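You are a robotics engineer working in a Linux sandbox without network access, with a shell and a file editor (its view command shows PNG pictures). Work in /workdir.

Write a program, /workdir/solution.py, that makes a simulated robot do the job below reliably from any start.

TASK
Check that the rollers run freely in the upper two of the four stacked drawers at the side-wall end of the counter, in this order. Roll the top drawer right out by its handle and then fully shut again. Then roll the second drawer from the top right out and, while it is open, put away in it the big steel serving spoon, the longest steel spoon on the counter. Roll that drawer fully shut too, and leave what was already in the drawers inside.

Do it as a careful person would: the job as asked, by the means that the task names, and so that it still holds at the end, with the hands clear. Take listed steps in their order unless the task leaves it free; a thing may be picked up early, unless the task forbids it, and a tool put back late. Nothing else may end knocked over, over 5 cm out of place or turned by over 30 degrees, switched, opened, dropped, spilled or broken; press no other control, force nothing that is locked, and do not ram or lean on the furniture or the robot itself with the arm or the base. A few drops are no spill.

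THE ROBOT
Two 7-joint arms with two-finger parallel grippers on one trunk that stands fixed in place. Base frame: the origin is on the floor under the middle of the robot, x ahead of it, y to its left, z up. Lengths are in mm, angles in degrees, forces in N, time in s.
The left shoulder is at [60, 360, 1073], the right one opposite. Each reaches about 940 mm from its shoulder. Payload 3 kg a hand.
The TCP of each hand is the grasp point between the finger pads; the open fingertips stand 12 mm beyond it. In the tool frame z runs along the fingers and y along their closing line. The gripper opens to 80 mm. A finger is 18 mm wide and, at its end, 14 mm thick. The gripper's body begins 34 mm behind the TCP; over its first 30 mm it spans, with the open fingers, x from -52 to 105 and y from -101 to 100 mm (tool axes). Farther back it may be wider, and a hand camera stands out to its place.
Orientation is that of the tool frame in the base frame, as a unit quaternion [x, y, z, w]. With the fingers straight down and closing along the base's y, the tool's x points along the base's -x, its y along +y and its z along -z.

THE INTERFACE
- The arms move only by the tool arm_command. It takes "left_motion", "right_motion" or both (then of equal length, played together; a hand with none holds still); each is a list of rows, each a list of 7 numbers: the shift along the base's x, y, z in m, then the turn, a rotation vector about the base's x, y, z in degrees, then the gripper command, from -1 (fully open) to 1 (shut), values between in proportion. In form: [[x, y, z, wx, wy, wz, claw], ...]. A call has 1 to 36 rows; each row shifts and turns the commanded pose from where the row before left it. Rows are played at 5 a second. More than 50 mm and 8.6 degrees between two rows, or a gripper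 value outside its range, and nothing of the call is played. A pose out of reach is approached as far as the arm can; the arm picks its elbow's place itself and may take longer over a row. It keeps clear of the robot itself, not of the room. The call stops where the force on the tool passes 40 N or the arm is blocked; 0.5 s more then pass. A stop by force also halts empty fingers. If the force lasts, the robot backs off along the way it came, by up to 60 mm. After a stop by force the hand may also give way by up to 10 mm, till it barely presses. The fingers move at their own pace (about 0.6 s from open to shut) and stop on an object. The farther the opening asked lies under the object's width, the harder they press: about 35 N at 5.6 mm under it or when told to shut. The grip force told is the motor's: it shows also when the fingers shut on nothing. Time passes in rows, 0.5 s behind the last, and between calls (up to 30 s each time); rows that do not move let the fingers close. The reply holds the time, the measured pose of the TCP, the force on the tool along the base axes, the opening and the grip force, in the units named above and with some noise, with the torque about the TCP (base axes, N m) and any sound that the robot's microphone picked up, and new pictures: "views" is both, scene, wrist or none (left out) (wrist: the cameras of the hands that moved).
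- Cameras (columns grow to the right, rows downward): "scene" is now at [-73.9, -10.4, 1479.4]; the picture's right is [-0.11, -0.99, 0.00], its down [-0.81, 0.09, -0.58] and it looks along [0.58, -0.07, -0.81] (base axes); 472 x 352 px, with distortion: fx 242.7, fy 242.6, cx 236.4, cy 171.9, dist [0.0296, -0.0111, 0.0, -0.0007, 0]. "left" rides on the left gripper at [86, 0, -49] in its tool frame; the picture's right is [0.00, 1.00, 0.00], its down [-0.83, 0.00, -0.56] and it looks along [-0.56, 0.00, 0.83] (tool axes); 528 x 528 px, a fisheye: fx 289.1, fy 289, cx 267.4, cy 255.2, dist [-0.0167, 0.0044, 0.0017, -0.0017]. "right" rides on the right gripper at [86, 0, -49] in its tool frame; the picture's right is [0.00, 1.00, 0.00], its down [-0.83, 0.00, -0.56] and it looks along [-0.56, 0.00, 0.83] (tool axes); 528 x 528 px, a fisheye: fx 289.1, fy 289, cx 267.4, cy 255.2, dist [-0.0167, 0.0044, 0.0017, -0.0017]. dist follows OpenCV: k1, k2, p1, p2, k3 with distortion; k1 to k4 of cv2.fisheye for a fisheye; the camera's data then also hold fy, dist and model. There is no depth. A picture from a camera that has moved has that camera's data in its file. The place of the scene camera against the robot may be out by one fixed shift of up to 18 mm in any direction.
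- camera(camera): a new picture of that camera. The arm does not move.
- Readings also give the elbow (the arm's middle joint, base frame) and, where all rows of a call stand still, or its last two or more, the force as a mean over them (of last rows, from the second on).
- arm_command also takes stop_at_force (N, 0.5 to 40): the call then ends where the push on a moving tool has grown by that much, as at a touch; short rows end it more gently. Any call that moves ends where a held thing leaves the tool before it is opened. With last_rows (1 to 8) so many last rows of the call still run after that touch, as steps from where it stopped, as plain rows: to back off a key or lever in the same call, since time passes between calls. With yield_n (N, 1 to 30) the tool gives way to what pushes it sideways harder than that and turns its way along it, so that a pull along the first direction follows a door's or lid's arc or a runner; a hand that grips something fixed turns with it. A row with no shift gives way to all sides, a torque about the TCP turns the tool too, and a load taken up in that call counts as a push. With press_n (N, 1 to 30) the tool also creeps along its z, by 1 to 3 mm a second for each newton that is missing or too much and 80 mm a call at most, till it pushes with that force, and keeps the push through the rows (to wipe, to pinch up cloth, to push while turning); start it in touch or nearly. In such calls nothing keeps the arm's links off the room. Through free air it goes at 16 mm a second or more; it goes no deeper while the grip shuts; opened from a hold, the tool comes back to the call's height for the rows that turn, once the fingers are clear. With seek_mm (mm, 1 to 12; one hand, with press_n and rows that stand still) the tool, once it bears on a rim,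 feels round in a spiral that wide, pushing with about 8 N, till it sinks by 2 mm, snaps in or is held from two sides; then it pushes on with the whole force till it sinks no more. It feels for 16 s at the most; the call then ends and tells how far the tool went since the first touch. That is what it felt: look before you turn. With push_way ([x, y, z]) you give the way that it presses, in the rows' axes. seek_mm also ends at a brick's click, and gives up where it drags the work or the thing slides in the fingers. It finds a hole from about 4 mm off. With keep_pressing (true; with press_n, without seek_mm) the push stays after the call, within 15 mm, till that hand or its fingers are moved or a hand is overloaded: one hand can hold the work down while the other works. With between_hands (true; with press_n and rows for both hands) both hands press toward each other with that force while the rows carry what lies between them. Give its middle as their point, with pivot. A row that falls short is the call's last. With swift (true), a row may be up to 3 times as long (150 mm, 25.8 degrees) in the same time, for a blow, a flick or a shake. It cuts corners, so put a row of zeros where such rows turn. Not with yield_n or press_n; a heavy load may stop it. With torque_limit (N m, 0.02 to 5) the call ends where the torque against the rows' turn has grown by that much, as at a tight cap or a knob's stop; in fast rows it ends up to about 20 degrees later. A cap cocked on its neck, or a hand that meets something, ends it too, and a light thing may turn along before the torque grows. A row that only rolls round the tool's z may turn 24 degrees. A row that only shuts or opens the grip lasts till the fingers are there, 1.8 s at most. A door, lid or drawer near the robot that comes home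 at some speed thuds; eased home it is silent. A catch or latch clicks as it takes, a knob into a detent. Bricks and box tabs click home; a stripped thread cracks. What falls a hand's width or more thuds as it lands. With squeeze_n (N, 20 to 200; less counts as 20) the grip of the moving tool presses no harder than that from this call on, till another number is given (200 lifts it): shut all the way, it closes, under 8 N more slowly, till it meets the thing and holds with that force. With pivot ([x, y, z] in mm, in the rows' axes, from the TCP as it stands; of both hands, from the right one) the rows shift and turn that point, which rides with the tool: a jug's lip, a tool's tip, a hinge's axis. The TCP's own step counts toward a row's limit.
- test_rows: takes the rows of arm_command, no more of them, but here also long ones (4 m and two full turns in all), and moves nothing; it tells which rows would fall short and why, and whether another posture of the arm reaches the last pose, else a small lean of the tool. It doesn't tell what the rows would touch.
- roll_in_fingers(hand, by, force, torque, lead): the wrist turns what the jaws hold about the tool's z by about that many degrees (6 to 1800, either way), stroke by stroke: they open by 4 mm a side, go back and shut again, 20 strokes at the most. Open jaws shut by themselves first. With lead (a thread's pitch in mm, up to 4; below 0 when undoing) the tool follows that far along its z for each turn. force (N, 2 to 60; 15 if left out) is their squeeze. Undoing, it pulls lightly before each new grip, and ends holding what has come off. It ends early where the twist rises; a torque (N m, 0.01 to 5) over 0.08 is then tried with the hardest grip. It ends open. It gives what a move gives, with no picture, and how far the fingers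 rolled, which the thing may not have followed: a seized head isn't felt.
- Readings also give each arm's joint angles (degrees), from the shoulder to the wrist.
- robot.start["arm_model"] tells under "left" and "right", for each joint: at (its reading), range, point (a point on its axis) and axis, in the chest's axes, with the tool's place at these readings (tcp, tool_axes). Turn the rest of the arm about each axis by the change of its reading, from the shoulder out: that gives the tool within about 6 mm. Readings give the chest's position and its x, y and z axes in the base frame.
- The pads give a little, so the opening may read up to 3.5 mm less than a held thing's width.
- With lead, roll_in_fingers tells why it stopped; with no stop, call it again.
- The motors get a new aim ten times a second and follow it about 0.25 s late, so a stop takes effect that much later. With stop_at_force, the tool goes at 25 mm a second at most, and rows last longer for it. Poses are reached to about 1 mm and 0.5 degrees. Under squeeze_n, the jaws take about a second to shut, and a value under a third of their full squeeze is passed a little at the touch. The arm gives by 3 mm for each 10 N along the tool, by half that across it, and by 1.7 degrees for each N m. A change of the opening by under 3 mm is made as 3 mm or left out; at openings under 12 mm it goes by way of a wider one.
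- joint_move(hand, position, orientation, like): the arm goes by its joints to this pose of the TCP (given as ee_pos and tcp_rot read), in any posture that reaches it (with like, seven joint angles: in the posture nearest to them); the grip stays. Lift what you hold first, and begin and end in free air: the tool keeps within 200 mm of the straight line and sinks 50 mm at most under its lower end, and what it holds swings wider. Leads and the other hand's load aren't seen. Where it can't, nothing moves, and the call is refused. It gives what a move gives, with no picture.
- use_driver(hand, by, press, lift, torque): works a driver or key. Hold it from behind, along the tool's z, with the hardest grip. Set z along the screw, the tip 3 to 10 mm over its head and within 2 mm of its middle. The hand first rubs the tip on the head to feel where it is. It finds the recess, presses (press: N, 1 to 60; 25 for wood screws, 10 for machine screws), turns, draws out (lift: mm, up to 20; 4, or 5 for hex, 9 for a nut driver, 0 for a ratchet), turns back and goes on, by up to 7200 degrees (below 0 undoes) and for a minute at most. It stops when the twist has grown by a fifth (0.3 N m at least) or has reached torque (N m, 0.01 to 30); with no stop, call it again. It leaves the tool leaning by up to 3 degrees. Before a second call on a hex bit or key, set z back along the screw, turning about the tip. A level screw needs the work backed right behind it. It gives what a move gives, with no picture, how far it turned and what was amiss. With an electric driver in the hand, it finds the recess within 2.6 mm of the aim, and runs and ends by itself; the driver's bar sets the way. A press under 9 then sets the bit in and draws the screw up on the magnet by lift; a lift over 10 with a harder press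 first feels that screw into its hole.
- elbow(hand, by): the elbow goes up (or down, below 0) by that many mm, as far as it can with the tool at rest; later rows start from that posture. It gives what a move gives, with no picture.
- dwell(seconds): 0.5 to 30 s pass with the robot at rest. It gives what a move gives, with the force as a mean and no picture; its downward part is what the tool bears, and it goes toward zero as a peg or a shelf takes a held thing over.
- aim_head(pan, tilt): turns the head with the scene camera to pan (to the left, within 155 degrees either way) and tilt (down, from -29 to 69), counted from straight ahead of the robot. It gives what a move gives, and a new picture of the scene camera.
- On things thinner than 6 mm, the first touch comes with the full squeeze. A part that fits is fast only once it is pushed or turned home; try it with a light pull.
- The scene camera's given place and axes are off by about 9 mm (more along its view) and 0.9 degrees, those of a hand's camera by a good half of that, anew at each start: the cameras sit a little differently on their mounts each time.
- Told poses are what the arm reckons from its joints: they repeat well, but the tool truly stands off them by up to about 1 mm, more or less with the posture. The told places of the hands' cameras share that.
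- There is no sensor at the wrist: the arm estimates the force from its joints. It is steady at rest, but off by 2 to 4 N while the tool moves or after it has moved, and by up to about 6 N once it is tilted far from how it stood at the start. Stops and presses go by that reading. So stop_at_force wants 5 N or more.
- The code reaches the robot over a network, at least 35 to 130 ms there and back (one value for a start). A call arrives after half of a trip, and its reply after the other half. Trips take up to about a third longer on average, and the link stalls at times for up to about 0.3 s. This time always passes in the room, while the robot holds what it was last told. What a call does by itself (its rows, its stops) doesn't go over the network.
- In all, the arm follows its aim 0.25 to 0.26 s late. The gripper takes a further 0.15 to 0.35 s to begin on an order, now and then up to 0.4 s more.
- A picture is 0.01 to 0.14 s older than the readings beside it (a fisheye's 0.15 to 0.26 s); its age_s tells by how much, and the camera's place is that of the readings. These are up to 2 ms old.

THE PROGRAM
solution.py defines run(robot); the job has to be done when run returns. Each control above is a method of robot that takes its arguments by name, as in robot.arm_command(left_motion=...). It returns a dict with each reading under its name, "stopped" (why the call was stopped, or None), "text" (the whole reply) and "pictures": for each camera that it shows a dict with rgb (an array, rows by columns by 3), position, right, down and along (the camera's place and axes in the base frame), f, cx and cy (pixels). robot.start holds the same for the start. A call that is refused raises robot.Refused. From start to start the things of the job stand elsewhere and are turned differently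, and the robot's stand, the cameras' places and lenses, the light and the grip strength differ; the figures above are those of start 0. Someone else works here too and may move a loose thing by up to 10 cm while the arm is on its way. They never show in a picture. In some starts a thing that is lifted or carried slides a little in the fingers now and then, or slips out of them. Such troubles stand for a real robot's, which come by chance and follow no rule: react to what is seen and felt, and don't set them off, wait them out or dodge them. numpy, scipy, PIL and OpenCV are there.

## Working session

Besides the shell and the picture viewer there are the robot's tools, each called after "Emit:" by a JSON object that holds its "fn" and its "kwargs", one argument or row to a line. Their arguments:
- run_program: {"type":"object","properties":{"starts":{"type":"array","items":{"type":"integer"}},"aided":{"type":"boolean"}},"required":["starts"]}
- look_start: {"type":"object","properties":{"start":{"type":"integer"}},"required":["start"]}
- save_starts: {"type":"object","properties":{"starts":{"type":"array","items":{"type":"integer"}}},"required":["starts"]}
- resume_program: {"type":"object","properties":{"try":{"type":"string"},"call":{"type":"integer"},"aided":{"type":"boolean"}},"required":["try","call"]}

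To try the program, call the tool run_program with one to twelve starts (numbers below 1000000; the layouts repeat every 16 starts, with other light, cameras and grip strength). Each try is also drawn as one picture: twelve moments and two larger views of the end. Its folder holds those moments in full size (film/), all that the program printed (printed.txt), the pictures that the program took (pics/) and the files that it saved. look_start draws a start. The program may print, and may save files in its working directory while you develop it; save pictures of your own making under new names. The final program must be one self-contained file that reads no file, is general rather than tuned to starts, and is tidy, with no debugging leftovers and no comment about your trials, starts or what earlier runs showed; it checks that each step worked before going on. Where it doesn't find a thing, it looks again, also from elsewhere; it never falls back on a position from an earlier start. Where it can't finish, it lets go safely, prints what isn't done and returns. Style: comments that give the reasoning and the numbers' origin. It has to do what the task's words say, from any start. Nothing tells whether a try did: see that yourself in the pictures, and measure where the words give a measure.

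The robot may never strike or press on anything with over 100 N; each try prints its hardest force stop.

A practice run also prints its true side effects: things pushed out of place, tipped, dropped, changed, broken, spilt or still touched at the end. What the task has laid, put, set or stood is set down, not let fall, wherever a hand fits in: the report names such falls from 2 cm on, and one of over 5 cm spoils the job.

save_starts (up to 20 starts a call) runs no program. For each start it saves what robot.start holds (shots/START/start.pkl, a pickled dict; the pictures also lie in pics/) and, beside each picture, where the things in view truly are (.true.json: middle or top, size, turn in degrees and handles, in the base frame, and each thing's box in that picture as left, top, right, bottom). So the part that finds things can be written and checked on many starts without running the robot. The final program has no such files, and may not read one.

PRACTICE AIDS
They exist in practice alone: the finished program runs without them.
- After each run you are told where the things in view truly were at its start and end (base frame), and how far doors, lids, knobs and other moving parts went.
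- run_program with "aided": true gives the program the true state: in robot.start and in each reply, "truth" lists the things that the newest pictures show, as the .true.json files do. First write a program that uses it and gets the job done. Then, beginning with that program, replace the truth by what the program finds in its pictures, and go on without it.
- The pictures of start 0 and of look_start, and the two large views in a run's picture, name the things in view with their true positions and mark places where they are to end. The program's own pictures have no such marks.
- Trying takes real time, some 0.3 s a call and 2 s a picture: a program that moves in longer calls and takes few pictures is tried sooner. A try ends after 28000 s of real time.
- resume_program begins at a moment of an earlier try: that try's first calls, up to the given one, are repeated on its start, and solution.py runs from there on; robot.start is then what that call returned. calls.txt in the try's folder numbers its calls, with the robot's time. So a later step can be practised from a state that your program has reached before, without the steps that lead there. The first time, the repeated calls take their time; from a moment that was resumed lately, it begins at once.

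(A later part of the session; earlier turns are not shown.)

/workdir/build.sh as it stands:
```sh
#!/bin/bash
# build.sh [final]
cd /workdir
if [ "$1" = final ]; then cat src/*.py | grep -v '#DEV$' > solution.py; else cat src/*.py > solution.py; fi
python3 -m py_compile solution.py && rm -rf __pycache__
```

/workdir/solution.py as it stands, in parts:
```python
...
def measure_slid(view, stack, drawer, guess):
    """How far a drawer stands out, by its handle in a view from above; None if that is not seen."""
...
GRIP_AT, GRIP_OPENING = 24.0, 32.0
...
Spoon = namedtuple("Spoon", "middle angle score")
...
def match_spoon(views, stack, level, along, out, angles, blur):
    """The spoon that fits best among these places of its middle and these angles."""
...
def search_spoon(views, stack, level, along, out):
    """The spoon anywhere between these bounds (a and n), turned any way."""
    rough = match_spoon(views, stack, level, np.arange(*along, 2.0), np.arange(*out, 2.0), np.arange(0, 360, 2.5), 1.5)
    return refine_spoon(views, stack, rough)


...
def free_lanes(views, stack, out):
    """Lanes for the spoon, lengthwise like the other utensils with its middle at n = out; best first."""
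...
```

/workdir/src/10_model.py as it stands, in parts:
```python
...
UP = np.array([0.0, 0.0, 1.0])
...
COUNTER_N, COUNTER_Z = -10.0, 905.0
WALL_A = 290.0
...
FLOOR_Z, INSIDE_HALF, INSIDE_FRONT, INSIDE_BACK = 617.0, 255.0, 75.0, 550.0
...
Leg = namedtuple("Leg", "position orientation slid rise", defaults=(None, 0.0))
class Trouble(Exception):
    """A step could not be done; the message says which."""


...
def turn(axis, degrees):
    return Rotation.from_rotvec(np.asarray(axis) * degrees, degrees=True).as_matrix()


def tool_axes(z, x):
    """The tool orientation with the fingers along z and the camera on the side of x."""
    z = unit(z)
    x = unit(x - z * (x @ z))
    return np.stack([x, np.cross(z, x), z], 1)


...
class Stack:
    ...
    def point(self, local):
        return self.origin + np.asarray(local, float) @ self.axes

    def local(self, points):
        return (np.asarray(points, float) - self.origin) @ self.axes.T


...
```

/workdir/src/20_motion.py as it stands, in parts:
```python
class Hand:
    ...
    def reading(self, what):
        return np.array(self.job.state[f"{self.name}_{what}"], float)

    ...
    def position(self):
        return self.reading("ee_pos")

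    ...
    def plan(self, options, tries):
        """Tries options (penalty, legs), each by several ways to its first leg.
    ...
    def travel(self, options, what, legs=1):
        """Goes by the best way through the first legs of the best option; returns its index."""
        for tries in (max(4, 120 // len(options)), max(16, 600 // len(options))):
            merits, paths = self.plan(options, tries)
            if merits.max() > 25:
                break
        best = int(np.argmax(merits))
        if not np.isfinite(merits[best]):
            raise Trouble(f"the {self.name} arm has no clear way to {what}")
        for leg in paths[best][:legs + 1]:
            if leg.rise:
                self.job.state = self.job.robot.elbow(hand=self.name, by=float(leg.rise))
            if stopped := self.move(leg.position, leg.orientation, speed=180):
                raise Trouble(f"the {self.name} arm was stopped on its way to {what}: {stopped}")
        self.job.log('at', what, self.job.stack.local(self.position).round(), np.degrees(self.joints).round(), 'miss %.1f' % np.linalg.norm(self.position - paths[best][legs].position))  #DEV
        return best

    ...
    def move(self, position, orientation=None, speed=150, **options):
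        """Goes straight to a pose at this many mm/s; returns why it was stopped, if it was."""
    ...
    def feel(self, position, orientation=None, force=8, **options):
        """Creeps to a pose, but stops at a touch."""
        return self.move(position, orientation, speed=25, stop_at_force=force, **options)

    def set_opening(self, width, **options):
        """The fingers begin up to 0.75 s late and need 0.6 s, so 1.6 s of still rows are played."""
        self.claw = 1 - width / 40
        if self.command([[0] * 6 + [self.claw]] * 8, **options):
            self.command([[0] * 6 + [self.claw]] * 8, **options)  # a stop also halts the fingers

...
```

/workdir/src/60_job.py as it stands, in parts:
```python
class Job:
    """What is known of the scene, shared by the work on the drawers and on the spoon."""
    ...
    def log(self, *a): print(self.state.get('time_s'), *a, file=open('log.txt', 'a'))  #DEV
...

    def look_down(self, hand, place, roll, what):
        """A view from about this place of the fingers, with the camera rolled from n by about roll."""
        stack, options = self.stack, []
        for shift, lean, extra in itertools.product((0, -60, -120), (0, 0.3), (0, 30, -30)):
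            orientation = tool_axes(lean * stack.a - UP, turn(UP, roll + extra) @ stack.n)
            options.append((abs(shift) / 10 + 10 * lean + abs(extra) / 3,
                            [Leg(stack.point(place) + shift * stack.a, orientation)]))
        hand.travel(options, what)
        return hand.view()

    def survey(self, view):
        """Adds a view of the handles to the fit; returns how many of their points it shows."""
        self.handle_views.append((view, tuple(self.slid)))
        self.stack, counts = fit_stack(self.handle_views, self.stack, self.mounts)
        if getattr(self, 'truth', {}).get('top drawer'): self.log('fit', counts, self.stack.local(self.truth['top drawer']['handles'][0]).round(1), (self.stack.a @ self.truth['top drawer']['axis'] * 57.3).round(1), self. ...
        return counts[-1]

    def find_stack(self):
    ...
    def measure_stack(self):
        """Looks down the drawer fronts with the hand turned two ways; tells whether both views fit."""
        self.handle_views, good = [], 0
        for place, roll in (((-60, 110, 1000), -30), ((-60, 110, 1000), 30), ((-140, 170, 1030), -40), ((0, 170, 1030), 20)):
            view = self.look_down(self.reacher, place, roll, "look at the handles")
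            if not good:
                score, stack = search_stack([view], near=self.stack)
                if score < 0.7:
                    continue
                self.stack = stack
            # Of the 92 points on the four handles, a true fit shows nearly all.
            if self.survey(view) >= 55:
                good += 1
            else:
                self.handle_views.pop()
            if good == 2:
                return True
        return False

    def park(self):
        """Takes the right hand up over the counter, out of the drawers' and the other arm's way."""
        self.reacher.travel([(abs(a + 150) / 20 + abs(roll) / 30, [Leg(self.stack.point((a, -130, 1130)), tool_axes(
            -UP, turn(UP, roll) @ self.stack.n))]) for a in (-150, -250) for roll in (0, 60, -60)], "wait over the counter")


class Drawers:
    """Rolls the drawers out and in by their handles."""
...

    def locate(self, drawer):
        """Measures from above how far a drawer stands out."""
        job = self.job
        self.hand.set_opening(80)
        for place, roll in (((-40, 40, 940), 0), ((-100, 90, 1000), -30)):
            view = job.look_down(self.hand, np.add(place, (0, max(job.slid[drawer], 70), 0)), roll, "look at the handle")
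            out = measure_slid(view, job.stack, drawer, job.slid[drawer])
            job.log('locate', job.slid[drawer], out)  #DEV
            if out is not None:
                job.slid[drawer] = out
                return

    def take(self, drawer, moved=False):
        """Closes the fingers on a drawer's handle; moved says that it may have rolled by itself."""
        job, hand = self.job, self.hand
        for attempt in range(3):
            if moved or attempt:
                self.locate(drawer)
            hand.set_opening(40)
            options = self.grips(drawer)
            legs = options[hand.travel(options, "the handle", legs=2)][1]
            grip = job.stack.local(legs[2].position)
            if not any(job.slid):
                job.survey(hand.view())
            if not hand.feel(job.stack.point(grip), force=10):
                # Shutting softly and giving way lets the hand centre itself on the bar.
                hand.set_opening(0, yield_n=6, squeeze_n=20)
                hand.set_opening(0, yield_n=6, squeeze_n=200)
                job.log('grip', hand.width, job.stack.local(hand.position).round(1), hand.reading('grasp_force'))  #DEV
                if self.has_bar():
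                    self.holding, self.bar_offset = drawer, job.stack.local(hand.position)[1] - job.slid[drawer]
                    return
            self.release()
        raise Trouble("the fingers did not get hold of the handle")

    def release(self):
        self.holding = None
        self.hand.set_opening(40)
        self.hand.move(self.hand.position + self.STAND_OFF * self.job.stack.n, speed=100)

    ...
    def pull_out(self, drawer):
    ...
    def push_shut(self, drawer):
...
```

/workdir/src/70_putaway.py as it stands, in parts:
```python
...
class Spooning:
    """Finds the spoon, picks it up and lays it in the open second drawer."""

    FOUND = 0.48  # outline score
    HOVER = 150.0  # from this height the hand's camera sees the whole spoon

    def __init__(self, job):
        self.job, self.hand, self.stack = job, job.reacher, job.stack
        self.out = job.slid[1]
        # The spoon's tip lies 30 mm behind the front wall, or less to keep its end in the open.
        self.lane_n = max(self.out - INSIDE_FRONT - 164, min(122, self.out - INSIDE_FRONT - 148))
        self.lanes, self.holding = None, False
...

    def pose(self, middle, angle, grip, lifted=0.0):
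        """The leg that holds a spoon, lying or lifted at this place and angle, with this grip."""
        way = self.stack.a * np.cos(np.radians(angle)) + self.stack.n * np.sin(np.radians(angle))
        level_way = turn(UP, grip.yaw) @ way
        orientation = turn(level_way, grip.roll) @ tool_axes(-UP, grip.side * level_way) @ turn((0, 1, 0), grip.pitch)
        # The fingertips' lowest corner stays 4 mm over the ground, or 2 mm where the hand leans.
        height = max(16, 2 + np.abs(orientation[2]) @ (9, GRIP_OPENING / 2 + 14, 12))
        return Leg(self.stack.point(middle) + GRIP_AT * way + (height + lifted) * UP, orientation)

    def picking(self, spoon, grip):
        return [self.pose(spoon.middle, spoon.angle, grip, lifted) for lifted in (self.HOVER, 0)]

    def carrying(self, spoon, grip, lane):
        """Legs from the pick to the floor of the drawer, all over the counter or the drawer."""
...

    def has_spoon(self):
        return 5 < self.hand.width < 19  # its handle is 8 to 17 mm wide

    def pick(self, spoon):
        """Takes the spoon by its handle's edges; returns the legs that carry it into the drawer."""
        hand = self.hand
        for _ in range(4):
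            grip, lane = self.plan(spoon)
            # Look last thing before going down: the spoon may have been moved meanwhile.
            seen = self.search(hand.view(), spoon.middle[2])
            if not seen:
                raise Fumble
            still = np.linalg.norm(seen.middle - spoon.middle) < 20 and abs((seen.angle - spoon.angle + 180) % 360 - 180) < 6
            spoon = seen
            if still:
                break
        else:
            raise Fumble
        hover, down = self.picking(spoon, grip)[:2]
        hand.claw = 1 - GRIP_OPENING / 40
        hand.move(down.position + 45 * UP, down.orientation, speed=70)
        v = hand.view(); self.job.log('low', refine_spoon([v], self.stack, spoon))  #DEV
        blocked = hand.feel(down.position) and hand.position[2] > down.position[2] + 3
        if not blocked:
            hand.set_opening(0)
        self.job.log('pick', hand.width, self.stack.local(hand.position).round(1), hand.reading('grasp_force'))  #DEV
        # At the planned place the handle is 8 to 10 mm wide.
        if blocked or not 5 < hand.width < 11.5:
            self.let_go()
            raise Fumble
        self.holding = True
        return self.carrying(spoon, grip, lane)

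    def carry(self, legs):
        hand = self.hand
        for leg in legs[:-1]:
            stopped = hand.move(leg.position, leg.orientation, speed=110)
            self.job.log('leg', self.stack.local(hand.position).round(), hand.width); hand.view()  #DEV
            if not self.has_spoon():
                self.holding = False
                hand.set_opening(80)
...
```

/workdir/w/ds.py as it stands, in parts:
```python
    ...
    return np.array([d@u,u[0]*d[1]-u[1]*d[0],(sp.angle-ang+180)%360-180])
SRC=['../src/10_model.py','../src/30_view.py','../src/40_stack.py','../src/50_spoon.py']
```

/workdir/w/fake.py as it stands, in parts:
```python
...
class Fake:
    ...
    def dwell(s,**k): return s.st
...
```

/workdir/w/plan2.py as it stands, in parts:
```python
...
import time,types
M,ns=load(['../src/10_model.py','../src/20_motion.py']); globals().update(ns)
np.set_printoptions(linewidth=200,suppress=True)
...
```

```bash
cd /workdir && cat w/dry.py; grep -h "laid\|lanes\|choice" runs/01[01]*/log.txt | cut -c1-200; grep -h "stop" runs/01*/log.txt | grep -v "push on the tool\|grown" | cut -c1-200 | head -30; tail -25 runs/011_start0/log.txt runs/011_start9/log.txt 2>/dev/null | cut -c1-180
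```

```text
from fake import *
M,ns=load(['../solution.py']); np.set_printoptions(linewidth=200,suppress=True)
for k in map(int,sys.argv[1:]):
    print('==',k)
    try: ns['run'](Fake(k,ns))
    except ns['Trouble'] as e: print('TROUBLE',e)
95.3 lanes [[0.4, 20.0, 90.0], [0.5, 20.0, -90.0], [2.4, 130.0, 90.0], [4.1, 130.0, -90.0], [38.4, -35.0, -90.0]]
112.3 choice (10, -1, 0, 0, 0) (np.float64(0.4189229918001452), np.int64(20), 90) -40
146.7 laid [ 0.9  0.4 -1.4] 8.2
96.1 lanes [[0.1, 25.0, 90.0], [0.1, 25.0, -90.0], [1.5, 130.0, 90.0], [1.8, 130.0, -90.0], [30.9, -30.0, -90.0]]
97.1 lanes [[0.3, 25.0, -90.0], [0.3, 25.0, 90.0], [1.4, 130.0, 90.0], [1.8, 130.0, -90.0], [33.9, -30.0, -90.0]]
94.1 lanes [[0.5, 25.0, 90.0], [0.5, 25.0, -90.0], [1.1, 130.0, 90.0], [1.3, 130.0, -90.0], [31.2, -30.0, -90.0]]
90.6 lanes [[0.1, 20.0, -90.0], [0.1, 20.0, 90.0], [0.4, 130.0, 90.0], [1.5, 130.0, -90.0], [36.0, -35.0, -90.0]]
106.1 choice (10, -1, 0, 0, 0) (np.float64(0.10273373524300182), np.int64(20), -90) 40
139.2 laid [-0.3 -0.2 -0.4] 8.4
90.4 lanes [[0.1, 20.0, 90.0], [0.1, 20.0, -90.0], [0.6, 130.0, 90.0], [1.5, 130.0, -90.0], [38.3, -35.0, -90.0]]
106.0 choice (25, 1, 0, 16, 0) (np.float64(0.1286027479480701), np.int64(20), -90) -40
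138.8 laid [-0.   0.1 12.5] 2.6
97.2 lanes [[0.1, 25.0, 90.0], [0.1, 25.0, -90.0], [1.5, 130.0, 90.0], [1.9, 130.0, -90.0], [28.6, -30.0, -90.0]]
93.3 lanes [[0.3, 25.0, -90.0], [0.3, 25.0, 90.0], [1.4, 130.0, 90.0], [1.8, 130.0, -90.0], [30.9, -30.0, -90.0]]
107.5 choice (10, -1, 0, 0, 0) (np.float64(0.2564400641657412), np.int64(25), -90) 40
137.5 choice (10, -1, 0, 0, 0) (np.float64(0.2564400641657412), np.int64(25), -90) 40
167.2 choice (10, -1, 0, 0, 0) (np.float64(0.2564400641657412), np.int64(25), -90) 40
200.9 laid [0.3 0.4 0.2] 8.1
91.7 lanes [[0.1, 25.0, 90.0], [0.2, 25.0, -90.0], [0.6, 130.0, 90.0], [1.1, 130.0, -90.0], [28.2, -30.0, -90.0]]
103.7 choice (10, 1, 0, 0, 0) (np.float64(0.14540817520266625), np.int64(25), 90) 40
135.0 choice (10, 1, 0, 0, 0) (np.float64(0.14540817520266625), np.int64(25), 90) 40
167.6 laid [1.3 0.5 0.1] 8.1
92.1 lanes [[0.4, 20.0, 90.0], [0.4, 25.0, -90.0], [0.9, 130.0, 90.0], [1.8, 130.0, -90.0], [31.0, -30.0, -90.0]]
106.9 choice (10, -1, 0, 0, 0) (np.float64(0.3930467501260651), np.int64(20), 90) -40
140.2 laid [ 0.5 -0.3  0.1] 8.3
94.2 lanes [[0.3, 130.0, 90.0], [0.8, 20.0, 90.0], [0.9, 20.0, -90.0], [1.5, 130.0, -90.0], [34.8, -35.0, -90.0]]
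89.9 lanes [[7.3, 20.0, 90.0], [7.3, 20.0, -90.0], [16.7, 130.0, 90.0], [16.9, 130.0, -90.0], [42.6, -35.0, -90.0]]
103.0 choice (10, -1, 0, 0, 0) (np.float64(7.332050130908377), np.int64(20), -90) 40
136.5 laid [ 0.8  0.1 -0.9] 8.4
47.6   stop left [ 46.7 451.2 796.5] 11.3 stopped in row 9 (left hand): the force on the tool changed by as much as was asked; the commanded pose now li None
53.8   stop left [ 44.9   2.8 796.8] 11.3 stopped in row 7 (left hand): the force on the tool changed by as much as was asked; the commanded pose now li click
82.1   stop left [ 44.1 452.  653.8] 11.3 stopped in row 10 (left hand): the force on the tool changed by as much as was asked; the commanded pose now l None
146.7   stop right [ 20.9 219.1 630.1] 8.2 stopped in row 16 (right hand): the force on the tool changed by as much as was asked; the commanded pose now  None
173.9   stop left [ 44.7   3.6 653.7] 11.3 stopped in row 8 (left hand): the force on the tool changed by as much as was asked; the commanded pose now li click
48.0   stop left [  5.5 477.6 796.7] 11.2 stopped in row 11 (left hand): the force on the tool changed by as much as was asked; the commanded pose now l None
54.4   stop left [-1.000e-01  3.100e+00  7.968e+02] 11.2 stopped in row 7 (left hand): the force on the tool changed by as much as was asked; the commanded pose now li click
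83.7   stop left [-39.8 476.9 654.3] 10.8 stopped in row 11 (left hand): the force on the tool changed by as much as was asked; the commanded pose now l None
120.9   stop left [-45.7   2.  654.3] 10.8 stopped in row 8 (left hand): the force on the tool changed by as much as was asked; the commanded pose now li click
49.3   stop left [  4.7 478.2 796.6] 11.3 stopped in row 11 (left hand): the force on the tool changed by as much as was asked; the commanded pose now l None
55.9   stop left [ -1.    3.2 796.5] 11.3 stopped in row 7 (left hand): the force on the tool changed by as much as was asked; the commanded pose now li click
85.3   stop left [-37.4 477.9 654. ] 10.8 stopped in row 10 (left hand): the force on the tool changed by as much as was asked; the commanded pose now l None
119.8   stop left [-45.1   2.8 654. ] 10.8 stopped in row 7 (left hand): the force on the tool changed by as much as was asked; the commanded pose now li click
46.5   stop left [  1.8 481.4 797.1] 11.3 stopped in row 11 (left hand): the force on the tool changed by as much as was asked; the commanded pose now l None
52.7   stop left [-6.000e-01  5.500e+00  7.972e+02] 11.3 stopped in row 6 (left hand): the force on the tool changed by as much as was asked; the commanded pose now li click
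81.7   stop left [-42.6 480.7 654.6] 10.9 stopped in row 11 (left hand): the force on the tool changed by as much as was asked; the commanded pose now l None
117.2   stop left [-44.8   5.  654.3] 10.9 stopped in row 6 (left hand): the force on the tool changed by as much as was asked; the commanded pose now li click
45.1   stop left [ 43.5 451.2 796.8] 11.2 stopped in row 9 (left hand): the force on the tool changed by as much as was asked; the commanded pose now li None
51.2   stop left [ 44.3   2.1 797.3] 11.4 stopped in row 7 (left hand): the force on the tool changed by as much as was asked; the commanded pose now li click
78.7   stop left [ 42.6 451.5 654.4] 11.2 stopped in row 10 (left hand): the force on the tool changed by as much as was asked; the commanded pose now l None
139.2   stop right [ 19.6 199.7 631.1] 8.4 stopped in row 16 (right hand): the force on the tool changed by as much as was asked; the commanded pose now  None
162.1   stop left [ 45.5   2.8 654.4] 11.2 stopped in row 7 (left hand): the force on the tool changed by as much as was asked; the commanded pose now li click
45.2   stop left [ 48.6 451.5 796.9] 11.2 stopped in row 10 (left hand): the force on the tool changed by as much as was asked; the commanded pose now l None
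51.2   stop left [ 45.1   3.2 797.3] 11.2 stopped in row 7 (left hand): the force on the tool changed by as much as was asked; the commanded pose now li click
78.8   stop left [ 47.  451.4 653.8] 11.2 stopped in row 10 (left hand): the force on the tool changed by as much as was asked; the commanded pose now l None
138.8   stop right [ 20.1 184.7 644. ] 2.6 stopped in row 15 (right hand): the force on the tool changed by as much as was asked; the commanded pose now  None
164.9   stop left [ 45.2   2.7 654. ] 11.2 stopped in row 7 (left hand): the force on the tool changed by as much as was asked; the commanded pose now li click
47.0   stop left [ 12.  478.9 797.1] 11.2 stopped in row 11 (left hand): the force on the tool changed by as much as was asked; the commanded pose now l None
53.6   stop left [4.000e-01 4.100e+00 7.974e+02] 11.2 stopped in row 8 (left hand): the force on the tool changed by as much as was asked; the commanded pose now li click
74.0   stop left [-44.4   2.1 654.2] 10.7 stopped in row 1 (left hand): the force on the tool passed its limit at 40 N (the readings are from after the  None
```

```bash
cd /workdir && python3 - <<'EOF'
p='src/60_job.py'; s=open(p).read()
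s=s.replace('''                # Shutting softly and giving way lets the hand centre itself on the bar.
                hand.set_opening(0, yield_n=6, squeeze_n=20)
                hand.set_opening(0, yield_n=6, squeeze_n=200)
''','''                hand.set_opening(0, yield_n=6)  # giving way lets the hand centre itself on the bar
''')
a=s.index('    def look_down'); b=s.index('    def survey')
s=s[:a]+'''    def views_from(self, hand, stations, what):
        """Looks down from each station (place of the fingers, camera's roll from n) that the arm can reach."""
        stack = self.stack
        for place, roll in stations:
            options = []
            for shift, lean, extra in itertools.product((0, -60, -120), (0, 0.3), (0, 30, -30)):
                orientation = tool_axes(lean * stack.a - UP, turn(UP, roll + extra) @ stack.n)
                options.append((abs(shift) / 10 + 10 * lean + abs(extra) / 3,
                                [Leg(stack.point(place) + shift * stack.a, orientation)]))
            try:
                hand.travel(options, what)
            except NoWay:
                self.log('no way', place, roll)  #DEV
                continue
            yield hand.view()

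'''+s[b:]
s=s.replace('''        for place, roll in (((-60, 110, 1000), -30), ((-60, 110, 1000), 30), ((-140, 170, 1030), -40), ((0, 170, 1030), 20)):
            view = self.look_down(self.reacher, place, roll, "look at the handles")
''','''        stations = ((-60, 110, 1000), -30), ((-60, 110, 1000), 30), ((-140, 170, 1030), -40), ((0, 170, 1030), 20)
        for view in self.views_from(self.reacher, stations, "look at the handles"):
''')
a=s.index('    def locate'); b=s.index('    def take')
s=s[:a]+'''    def locate(self, drawer):
        """Measures from above how far a drawer stands out; the right hand has the better reach for that."""
        job, hand = self.job, self.job.reacher
        hand.set_opening(80)
        n = max(job.slid[drawer], 70)
        stations = ((0, n - 20, 940), 0), ((-60, n + 60, 1000), -30), ((40, n - 100, 1000), 30)
        for view in job.views_from(hand, stations, "look at the handle"):
            out = measure_slid(view, job.stack, drawer, job.slid[drawer])
            job.log('locate', job.slid[drawer], out)  #DEV
            if out is not None:
                job.slid[drawer] = out
                break
        if hand is not self.hand:
            job.park()

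'''+s[b:]
open(p,'w').write(s)

p='src/10_model.py'; s=open(p).read()
s=s.replace('''    """A step could not be done; the message says which."""
''','''    """A step could not be done; the message says why."""


class NoWay(Trouble):
    """No clear path was found, and nothing has moved."""
''')
open(p,'w').write(s)
p='src/20_motion.py'; s=open(p).read()
s=s.replace('raise Trouble(f"the {self.name} arm has no clear way','raise NoWay(f"the {self.name} arm has no clear way')
open(p,'w').write(s)

p='src/70_putaway.py'; s=open(p).read()
a=s.index('    FOUND = 0.48'); b=s.index('    def pose(')
s=s[:a]+'''    # In pictures the spoon's outline scores 0.39 to 0.76, and anything else on the counter 0.4 at most.
    LIKELY, SURE = 0.36, 0.46
    HOVER = 150.0  # from this height the hand's camera sees the whole spoon
    OVER_COUNTER = [((a, n, 1130), roll) for a, n, roll in (
        (-150, -130, 0), (-200, -130, 70), (0, -110, -20), (-350, -130, 0), (-150, -240, 20), (-550, -130, 0))]

    def __init__(self, job):
        self.job, self.hand, self.stack = job, job.reacher, job.stack
        self.out = job.slid[1]
        self.over_drawer = [((a, max(self.out * 0.45, 150), z), roll) for a, z, roll in (
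            (-30, 900, 0), (0, 880, 70), (20, 880, -60))]
        # The spoon's tip lies 30 mm behind the front wall, or less to keep its end in the open.
        self.lane_n = max(self.out - INSIDE_FRONT - 164, min(122, self.out - INSIDE_FRONT - 148))
        self.lanes, self.way_back = [], []

    def survey_drawer(self):
        self.hand.set_opening(80)
        views = list(itertools.islice(self.job.views_from(self.hand, self.over_drawer, "look into the drawer"), 2))
        if not views:
            raise Trouble("the inside of the drawer could not be seen")
        lanes = free_lanes(views, self.stack, self.lane_n)
        self.lanes = [lane for lane in lanes if lane.cost < lanes[0].cost + 8]
        self.job.log('lanes', ' '.join('%.1f:%d/%d/%d' % l for l in self.lanes))  #DEV

    def search(self, view):
        """The best match in a view: on the counter if the camera is over that, else in the drawer."""
        a, n, z = self.stack.local(view.pose()[0])
        if z > COUNTER_Z + 150:
            spoon = search_spoon(view, self.stack, COUNTER_Z, (a - 400, min(a + 400, WALL_A)), (-400, 10))
        else:
            spoon = search_spoon(view, self.stack, FLOOR_Z, (-230, 230),
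                                 (max(self.out - INSIDE_BACK, -100), self.out - INSIDE_FRONT))
        self.job.log('search', spoon.middle.round(), spoon.angle, round(spoon.score, 2))  #DEV
        return spoon

    def find(self, stations):
        """Looks from station after station until it is sure; returns the best match."""
        best = Spoon(None, None, 0.0)
        for view in self.job.views_from(self.hand, stations, "look for the spoon"):
            best = max(best, self.search(view), key=lambda spoon: spoon.score)
            if best.score > self.SURE:
                break
        if best.score < self.LIKELY:
            raise Trouble("the spoon is nowhere to be seen")
        return best

'''+s[b:]
a=s.index('    def has_spoon')
s=s[:a]+'''    def has_spoon(self):
        return self.hand.width > 1  # even turned on edge it is 2 mm thick

    def pick(self, spoon):
        """Takes the spoon by its handle's edges; returns its lane and the legs that lead there."""
        hand = self.hand
        for _ in range(4):
            grip, lane = self.plan(spoon)
            # Look again from close above: the spoon may have been moved meanwhile.
            planned, spoon = spoon, self.search(hand.view())
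            if spoon.score < self.LIKELY:
                raise Fumble
            if np.linalg.norm(spoon.middle - planned.middle) < 20 and abs((spoon.angle - planned.angle + 180) % 360 - 180) < 6:
                break
        else:
            raise Fumble
        down = self.picking(spoon, grip)[1]
        hand.claw = 1 - GRIP_OPENING / 40
        # The last 40 mm are felt, for the fingers would meet a spoon that has been moved since.
        blocked = hand.move(down.position + 40 * UP, down.orientation, speed=70) or hand.feel(down.position)
        if not blocked or hand.position[2] < down.position[2] + 3:
            hand.set_opening(0)
        self.job.log('pick', hand.width, self.stack.local(hand.position).round(1), hand.reading('grasp_force'))  #DEV
        # The handle tapers, so its width tells where it is held: 8 mm at the neck, over 9.3 mm behind it.
        if not 6.5 < hand.width < 9.3:
            self.let_go()
            raise Fumble
        self.way_back = [down]
        return lane, self.carrying(spoon, grip, lane)

    def check_hold(self, width):
        """A change of the width may be a slip that is still going on, so it is then read again."""
        if self.has_spoon() and abs(self.hand.width - width) > 1:
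            self.job.log('width changed', self.hand.width)  #DEV
            self.job.state = self.job.robot.dwell(seconds=0.5)
        if not self.has_spoon():
            self.job.log('SLIP', self.stack.local(self.hand.position).round(), self.job.state.get('heard'))  #DEV
            self.let_go()
            raise Fumble

    def carry(self, lane, legs):
        """Lays the held spoon down at the end of the legs, or back where it was if something is in the way."""
        hand = self.hand
        for leg in legs:
            width = hand.width
            if leg is legs[-1]:
                hand.feel(leg.position - 6 * UP, force=7)
                # More than 15 mm up, it is not the floor that the hand has met.
                stopped = hand.position[2] > leg.position[2] + 15
            else:
                stopped = hand.move(leg.position, leg.orientation, speed=110)
            self.job.log('leg', self.stack.local(hand.position).round(), (hand.position - leg.position).round(1), hand.width)  #DEV
            self.check_hold(width)
            if stopped:
                self.lanes = [other for other in self.lanes if other is not lane] or self.lanes
                self.put_back()
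                raise Fumble
            self.way_back.append(leg)
        self.let_go()

    def put_back(self):
        while len(self.way_back) > 1:
            leg = self.way_back.pop()
            self.hand.move(leg.position, leg.orientation, speed=110)
        self.hand.feel(self.way_back[0].position - 6 * UP, force=7)
        self.let_go()

    def let_go(self):
        self.hand.set_opening(GRIP_OPENING)
        self.way_back = []
        above = self.stack.local(self.hand.position)[2]
        self.hand.move(self.hand.position + min(self.HOVER, 1080 - above) * UP, speed=100)
        self.hand.set_opening(80)

    def lies_in(self, lane):
        """Whether the spoon is seen within 30 mm and 12 degrees of its lane."""
        along, out = (middle + np.arange(-30, 31.0, 2) for middle in (lane.a, self.lane_n))
        views = itertools.chain([self.hand.view()], self.job.views_from(self.hand, self.over_drawer, "look into the drawer"))
        for view in views:
            spoon = match_spoon(view, self.stack, FLOOR_Z, along, out, lane.angle + np.arange(-12, 12.1, 2), 1.5)
            self.job.log('lies', spoon.middle.round(), spoon.angle, round(spoon.score, 2))  #DEV
            if spoon.score > self.LIKELY:
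                return True
        return False

    def put_away(self):
        self.survey_drawer()
        stations = self.OVER_COUNTER
        for _ in range(8):
            spoon = self.find(stations)
            try:
                lane, legs = self.pick(spoon)
                # From here on it may also fall into the drawer.
                stations = self.OVER_COUNTER[:2] + self.over_drawer + self.OVER_COUNTER[2:]
                self.carry(lane, legs)
            except Fumble:
                continue
            if self.lies_in(lane):
                return
        raise Trouble("the spoon could not be held")


def run(robot):
    job = Job(robot)
    job.find_stack()
    job.park()
    drawers = Drawers(job)
    drawers.pull_out(0)
    drawers.push_shut(0)
    drawers.pull_out(1)
    if drawers.hand is job.reacher:
        drawers.release()
    try:
        Spooning(job).put_away()
    except Trouble as t:
        print(t); job.log('TROUBLE', t)
    if drawers.hand is not job.reacher:
        job.park()
    drawers.push_shut(1)
'''
open(p,'w').write(s)
EOF
./build.sh; grep -n look_down solution.py
```

```text
(no output)
```

Emit:
{"fn": "run_program", "kwargs": {
  "starts": [1,3,7,8,10,13,14,15,26,27],
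  "aided": true
}}

```text
start 1: the program ran to its end; ended at 164 s after 73 calls; force stops 1, the hardest at 40 N; side effects: none; picture: runs/014_start1/film.png
truly, at the start (base frame, mm): top drawer middle [983.0, -151.0, 779.0], slid to 0.0 (shut 0.0, open 475.0); second drawer middle [983.0, -151.0, 635.0], slid to 0.0 (shut 0.0, open 475.0); serving spoon middle [736.0, -107.0, 916.0], turned 50.0 degrees
truly, at the end (base frame, mm): top drawer middle [983.0, -151.0, 779.0], slid to 0.0 (shut 0.0, open 475.0); second drawer middle [983.0, -151.0, 635.0], slid to 0.0 (shut 0.0, open 475.0); third drawer middle [983.0, -151.0, 491.0], slid to 0.0 (shut 0.0, open 475.0); carrot dish middle [1056.0, -310.0, 937.0], turned -135.0 degrees; kitchen scale tare button middle [628.0, -613.0, 924.0], slid to -0.0 (shut 0.0, open 2.0); small wooden spoon middle [1083.0, -189.0, 909.0], turned -22.0 degrees; kitchen scale middle [728.0, -629.0, 914.0], turned -132.0 degrees
truly, parts that move: top drawer slides from 0 (shut) to 475 (open) mm: 0 at the start, 0 to 474.8 on the way, 0 at the end; second drawer slides from 0 (shut) to 475 (open) mm: 0 at the start, 0 to 475 on the way, 0 at the end; third drawer slides from 0 (shut) to 475 (open) mm: 0 at the start, 0 to 0 on the way, 0 at the end; kitchen scale tare button slides from 0 (shut) to 2 (open) mm: -0 at the start, -0 to -0 on the way, -0 at the end

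start 3: the program ran to its end; ended at 164 s after 72 calls; force stops 0; side effects: none; picture: runs/014_start3/film.png
truly, at the start (base frame, mm): top drawer middle [983.0, -151.0, 779.0], slid to 0.0 (shut 0.0, open 475.0); second drawer middle [983.0, -151.0, 635.0], slid to 0.0 (shut 0.0, open 475.0); serving spoon middle [788.0, -202.0, 916.0], turned 169.0 degrees
truly, at the end (base frame, mm): top drawer middle [983.0, -151.0, 779.0], slid to 0.1 (shut 0.0, open 475.0); second drawer middle [983.0, -151.0, 635.0], slid to 0.1 (shut 0.0, open 475.0); third drawer middle [983.0, -151.0, 491.0], slid to 0.0 (shut 0.0, open 475.0); carrot dish middle [1056.0, -310.0, 937.0], turned -135.0 degrees; small wooden spoon middle [1083.0, -189.0, 909.0], turned -22.0 degrees; kitchen scale tare button middle [628.0, -613.0, 924.0], slid to -0.0 (shut 0.0, open 2.0); kitchen scale middle [728.0, -629.0, 914.0], turned -132.0 degrees
truly, parts that move: top drawer slides from 0 (shut) to 475 (open) mm: 0 at the start, 0 to 474.8 on the way, 0.1 at the end; second drawer slides from 0 (shut) to 475 (open) mm: 0 at the start, 0 to 475 on the way, 0.1 at the end; third drawer slides from 0 (shut) to 475 (open) mm: 0 at the start, 0 to 0 on the way, 0 at the end; kitchen scale tare button slides from 0 (shut) to 2 (open) mm: -0 at the start, -0 to -0 on the way, -0 at the end

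start 7: the program ran to its end; ended at 195 s after 84 calls; force stops 0; side effects: none; picture: runs/014_start7/film.png
truly, at the start (base frame, mm): top drawer middle [588.0, -802.0, 779.0], slid to 0.0 (shut 0.0, open 475.0); second drawer middle [588.0, -802.0, 635.0], slid to 0.0 (shut 0.0, open 475.0); serving spoon middle [411.0, -648.0, 916.0], turned -26.0 degrees
truly, at the end (base frame, mm): top drawer middle [588.0, -802.0, 779.0], slid to -0.0 (shut 0.0, open 475.0); second drawer middle [588.0, -802.0, 635.0], slid to 0.0 (shut 0.0, open 475.0); serving spoon middle [600.0, -793.0, 627.0], turned 90.0 degrees; third drawer middle [588.0, -802.0, 491.0], slid to 0.0 (shut 0.0, open 475.0)
truly, parts that move: top drawer slides from 0 (shut) to 475 (open) mm: 0 at the start, 0 to 474.8 on the way, -0 at the end; second drawer slides from 0 (shut) to 475 (open) mm: 0 at the start, 0 to 475 on the way, 0 at the end; third drawer slides from 0 (shut) to 475 (open) mm: 0 at the start, 0 to 0 on the way, 0 at the end

start 8: the program ran to its end; ended at 155 s after 72 calls; force stops 0; side effects: none; picture: runs/014_start8/film.png
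truly, at the start (base frame, mm): top drawer middle [983.0, -222.0, 779.0], slid to 0.0 (shut 0.0, open 475.0); second drawer middle [983.0, -222.0, 635.0], slid to 0.0 (shut 0.0, open 475.0); serving spoon middle [843.0, -223.0, 916.0], turned 107.0 degrees
truly, at the end (base frame, mm): top drawer middle [983.0, -222.0, 779.0], slid to 0.1 (shut 0.0, open 475.0); second drawer middle [983.0, -222.0, 635.0], slid to -0.0 (shut 0.0, open 475.0); carrot dish middle [1056.0, -381.0, 937.0], turned -135.0 degrees; third drawer middle [983.0, -222.0, 491.0], slid to 0.0 (shut 0.0, open 475.0); small wooden spoon middle [1083.0, -260.0, 909.0], turned -22.0 degrees
truly, parts that move: top drawer slides from 0 (shut) to 475 (open) mm: 0 at the start, 0 to 475 on the way, 0.1 at the end; second drawer slides from 0 (shut) to 475 (open) mm: 0 at the start, 0 to 475 on the way, -0 at the end; third drawer slides from 0 (shut) to 475 (open) mm: 0 at the start, 0 to 0 on the way, 0 at the end

start 10: the program ran to its end; ended at 200 s after 87 calls; force stops 0; side effects: none; picture: runs/014_start10/film.png
truly, at the start (base frame, mm): top drawer middle [983.0, -222.0, 779.0], slid to 0.0 (shut 0.0, open 475.0); second drawer middle [983.0, -222.0, 635.0], slid to 0.0 (shut 0.0, open 475.0); serving spoon middle [832.0, -320.0, 916.0], turned -149.0 degrees
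truly, at the end (base frame, mm): top drawer middle [983.0, -222.0, 779.0], slid to 0.1 (shut 0.0, open 475.0); second drawer middle [983.0, -222.0, 635.0], slid to 0.0 (shut 0.0, open 475.0); carrot dish middle [1056.0, -381.0, 937.0], turned -135.0 degrees; third drawer middle [983.0, -222.0, 491.0], slid to 0.0 (shut 0.0, open 475.0); small wooden spoon middle [1083.0, -260.0, 909.0], turned -22.0 degrees
truly, parts that move: top drawer slides from 0 (shut) to 475 (open) mm: 0 at the start, 0 to 474.8 on the way, 0.1 at the end; second drawer slides from 0 (shut) to 475 (open) mm: 0 at the start, 0 to 475 on the way, 0 at the end; third drawer slides from 0 (shut) to 475 (open) mm: 0 at the start, 0 to 0 on the way, 0 at the end; kitchen scale tare button slides from 0 (shut) to 2 (open) mm: -0 at the start, -0 to -0 on the way, -0 at the end; store cupboard drawer slides from 0 (shut) to 475 (open) mm: -0 at the start, -0 to -0 on the way, -0 at the end

start 13: the program ran to its end; ended at 191 s after 87 calls; force stops 0; side effects: none; picture: runs/014_start13/film.png
truly, at the start (base frame, mm): top drawer middle [841.0, -292.0, 779.0], slid to 0.0 (shut 0.0, open 475.0); second drawer middle [841.0, -292.0, 635.0], slid to 0.0 (shut 0.0, open 475.0); serving spoon middle [713.0, -337.0, 916.0], turned -155.0 degrees
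truly, at the end (base frame, mm): top drawer middle [841.0, -292.0, 779.0], slid to -0.0 (shut 0.0, open 475.0); second drawer middle [841.0, -292.0, 635.0], slid to -0.0 (shut 0.0, open 475.0); carrot dish middle [914.0, -452.0, 937.0], turned -135.0 degrees; third drawer middle [841.0, -292.0, 491.0], slid to 0.0 (shut 0.0, open 475.0); small wooden spoon middle [941.0, -331.0, 909.0], turned -22.0 degrees
truly, parts that move: top drawer slides from 0 (shut) to 475 (open) mm: 0 at the start, 0 to 448.2 on the way, -0 at the end; second drawer slides from 0 (shut) to 475 (open) mm: 0 at the start, 0 to 448.2 on the way, -0 at the end; third drawer slides from 0 (shut) to 475 (open) mm: 0 at the start, 0 to 0 on the way, 0 at the end
Drawer 1 meets the robot's own deck at 448 of 475 mm.
Drawer 2 meets the robot's own deck at 448 of 475 mm.

start 14: the program ran to its end; ended at 160 s after 73 calls; force stops 0; side effects: none; picture: runs/014_start14/film.png
truly, at the start (base frame, mm): top drawer middle [983.0, -222.0, 779.0], slid to 0.0 (shut 0.0, open 475.0); second drawer middle [983.0, -222.0, 635.0], slid to 0.0 (shut 0.0, open 475.0); serving spoon middle [759.0, -254.0, 916.0], turned -88.0 degrees
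truly, at the end (base frame, mm): top drawer middle [983.0, -222.0, 779.0], slid to 0.0 (shut 0.0, open 475.0); second drawer middle [983.0, -221.0, 635.0], slid to 0.1 (shut 0.0, open 475.0); carrot dish middle [1056.0, -381.0, 937.0], turned -135.0 degrees; third drawer middle [983.0, -222.0, 491.0], slid to 0.0 (shut 0.0, open 475.0); small wooden spoon middle [1083.0, -260.0, 909.0], turned -22.0 degrees
truly, parts that move: top drawer slides from 0 (shut) to 475 (open) mm: 0 at the start, 0 to 475 on the way, 0 at the end; second drawer slides from 0 (shut) to 475 (open) mm: 0 at the start, 0 to 474.7 on the way, 0.1 at the end; third drawer slides from 0 (shut) to 475 (open) mm: 0 at the start, 0 to 0 on the way, 0 at the end

start 15: the program ran to its end; ended at 188 s after 86 calls; force stops 0; side effects: none; picture: runs/014_start15/film.png
truly, at the start (base frame, mm): top drawer middle [841.0, -222.0, 779.0], slid to 0.0 (shut 0.0, open 475.0); second drawer middle [841.0, -222.0, 635.0], slid to 0.0 (shut 0.0, open 475.0); serving spoon middle [656.0, -305.0, 916.0], turned 29.0 degrees; carrot dish middle [914.0, -381.0, 937.0], turned -135.0 degrees; small wooden spoon middle [941.0, -260.0, 909.0], turned -22.0 degrees
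truly, at the end (base frame, mm): top drawer middle [841.0, -222.0, 779.0], slid to -0.0 (shut 0.0, open 475.0); second drawer middle [841.0, -222.0, 635.0], slid to 0.0 (shut 0.0, open 475.0); carrot dish middle [914.0, -381.0, 937.0], turned -135.0 degrees; third drawer middle [841.0, -222.0, 491.0], slid to 0.0 (shut 0.0, open 475.0); small wooden spoon middle [941.0, -260.0, 909.0], turned -22.0 degrees
truly, parts that move: top drawer slides from 0 (shut) to 475 (open) mm: 0 at the start, 0 to 448.1 on the way, -0 at the end; second drawer slides from 0 (shut) to 475 (open) mm: 0 at the start, 0 to 448.2 on the way, 0 at the end; third drawer slides from 0 (shut) to 475 (open) mm: 0 at the start, 0 to 0 on the way, 0 at the end
Drawer 1 meets the robot's own deck at 448 of 475 mm.
Drawer 2 meets the robot's own deck at 448 of 475 mm.

start 26: the program ran to its end; ended at 161 s after 73 calls; force stops 0; side effects: none; picture: runs/014_start26/film.png
truly, at the start (base frame, mm): top drawer middle [983.0, -222.0, 779.0], slid to 0.0 (shut 0.0, open 475.0); second drawer middle [983.0, -222.0, 635.0], slid to 0.0 (shut 0.0, open 475.0); serving spoon middle [832.0, -320.0, 916.0], turned -149.0 degrees
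truly, at the end (base frame, mm): top drawer middle [983.0, -221.0, 779.0], slid to 0.1 (shut 0.0, open 475.0); second drawer middle [982.0, -221.0, 635.0], slid to 1.0 (shut 0.0, open 475.0); carrot dish middle [1056.0, -381.0, 937.0], turned -135.0 degrees; third drawer middle [983.0, -222.0, 491.0], slid to 0.0 (shut 0.0, open 475.0); small wooden spoon middle [1083.0, -260.0, 909.0], turned -22.0 degrees
truly, parts that move: top drawer slides from 0 (shut) to 475 (open) mm: 0 at the start, 0 to 475 on the way, 0.1 at the end; second drawer slides from 0 (shut) to 475 (open) mm: 0 at the start, 0 to 474.9 on the way, 1 at the end; third drawer slides from 0 (shut) to 475 (open) mm: 0 at the start, 0 to 0 on the way, 0 at the end; kitchen scale tare button slides from 0 (shut) to 2 (open) mm: -0 at the start, -0 to -0 on the way, -0 at the end; store cupboard drawer slides from 0 (shut) to 475 (open) mm: -0 at the start, -0 to -0 on the way, -0 at the end

start 27: the program ran to its end; ended at 295 s after 133 calls; force stops 0; side effects: none; picture: runs/014_start27/film.png
truly, at the start (base frame, mm): top drawer middle [983.0, -222.0, 779.0], slid to 0.0 (shut 0.0, open 475.0); second drawer middle [983.0, -222.0, 635.0], slid to 0.0 (shut 0.0, open 475.0); serving spoon middle [874.0, -246.0, 916.0], turned -148.0 degrees
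truly, at the end (base frame, mm): top drawer middle [982.0, -221.0, 779.0], slid to 0.6 (shut 0.0, open 475.0); second drawer middle [983.0, -222.0, 635.0], slid to 0.2 (shut 0.0, open 475.0); carrot dish middle [1056.0, -381.0, 937.0], turned -135.0 degrees; third drawer middle [983.0, -222.0, 491.0], slid to 0.0 (shut 0.0, open 475.0); small wooden spoon middle [1083.0, -260.0, 909.0], turned -22.0 degrees
truly, parts that move: top drawer slides from 0 (shut) to 475 (open) mm: 0 at the start, 0 to 474.9 on the way, 0.6 at the end; second drawer slides from 0 (shut) to 475 (open) mm: 0 at the start, 0 to 474.7 on the way, 0.2 at the end; third drawer slides from 0 (shut) to 475 (open) mm: 0 at the start, 0 to 0 on the way, 0 at the end
```

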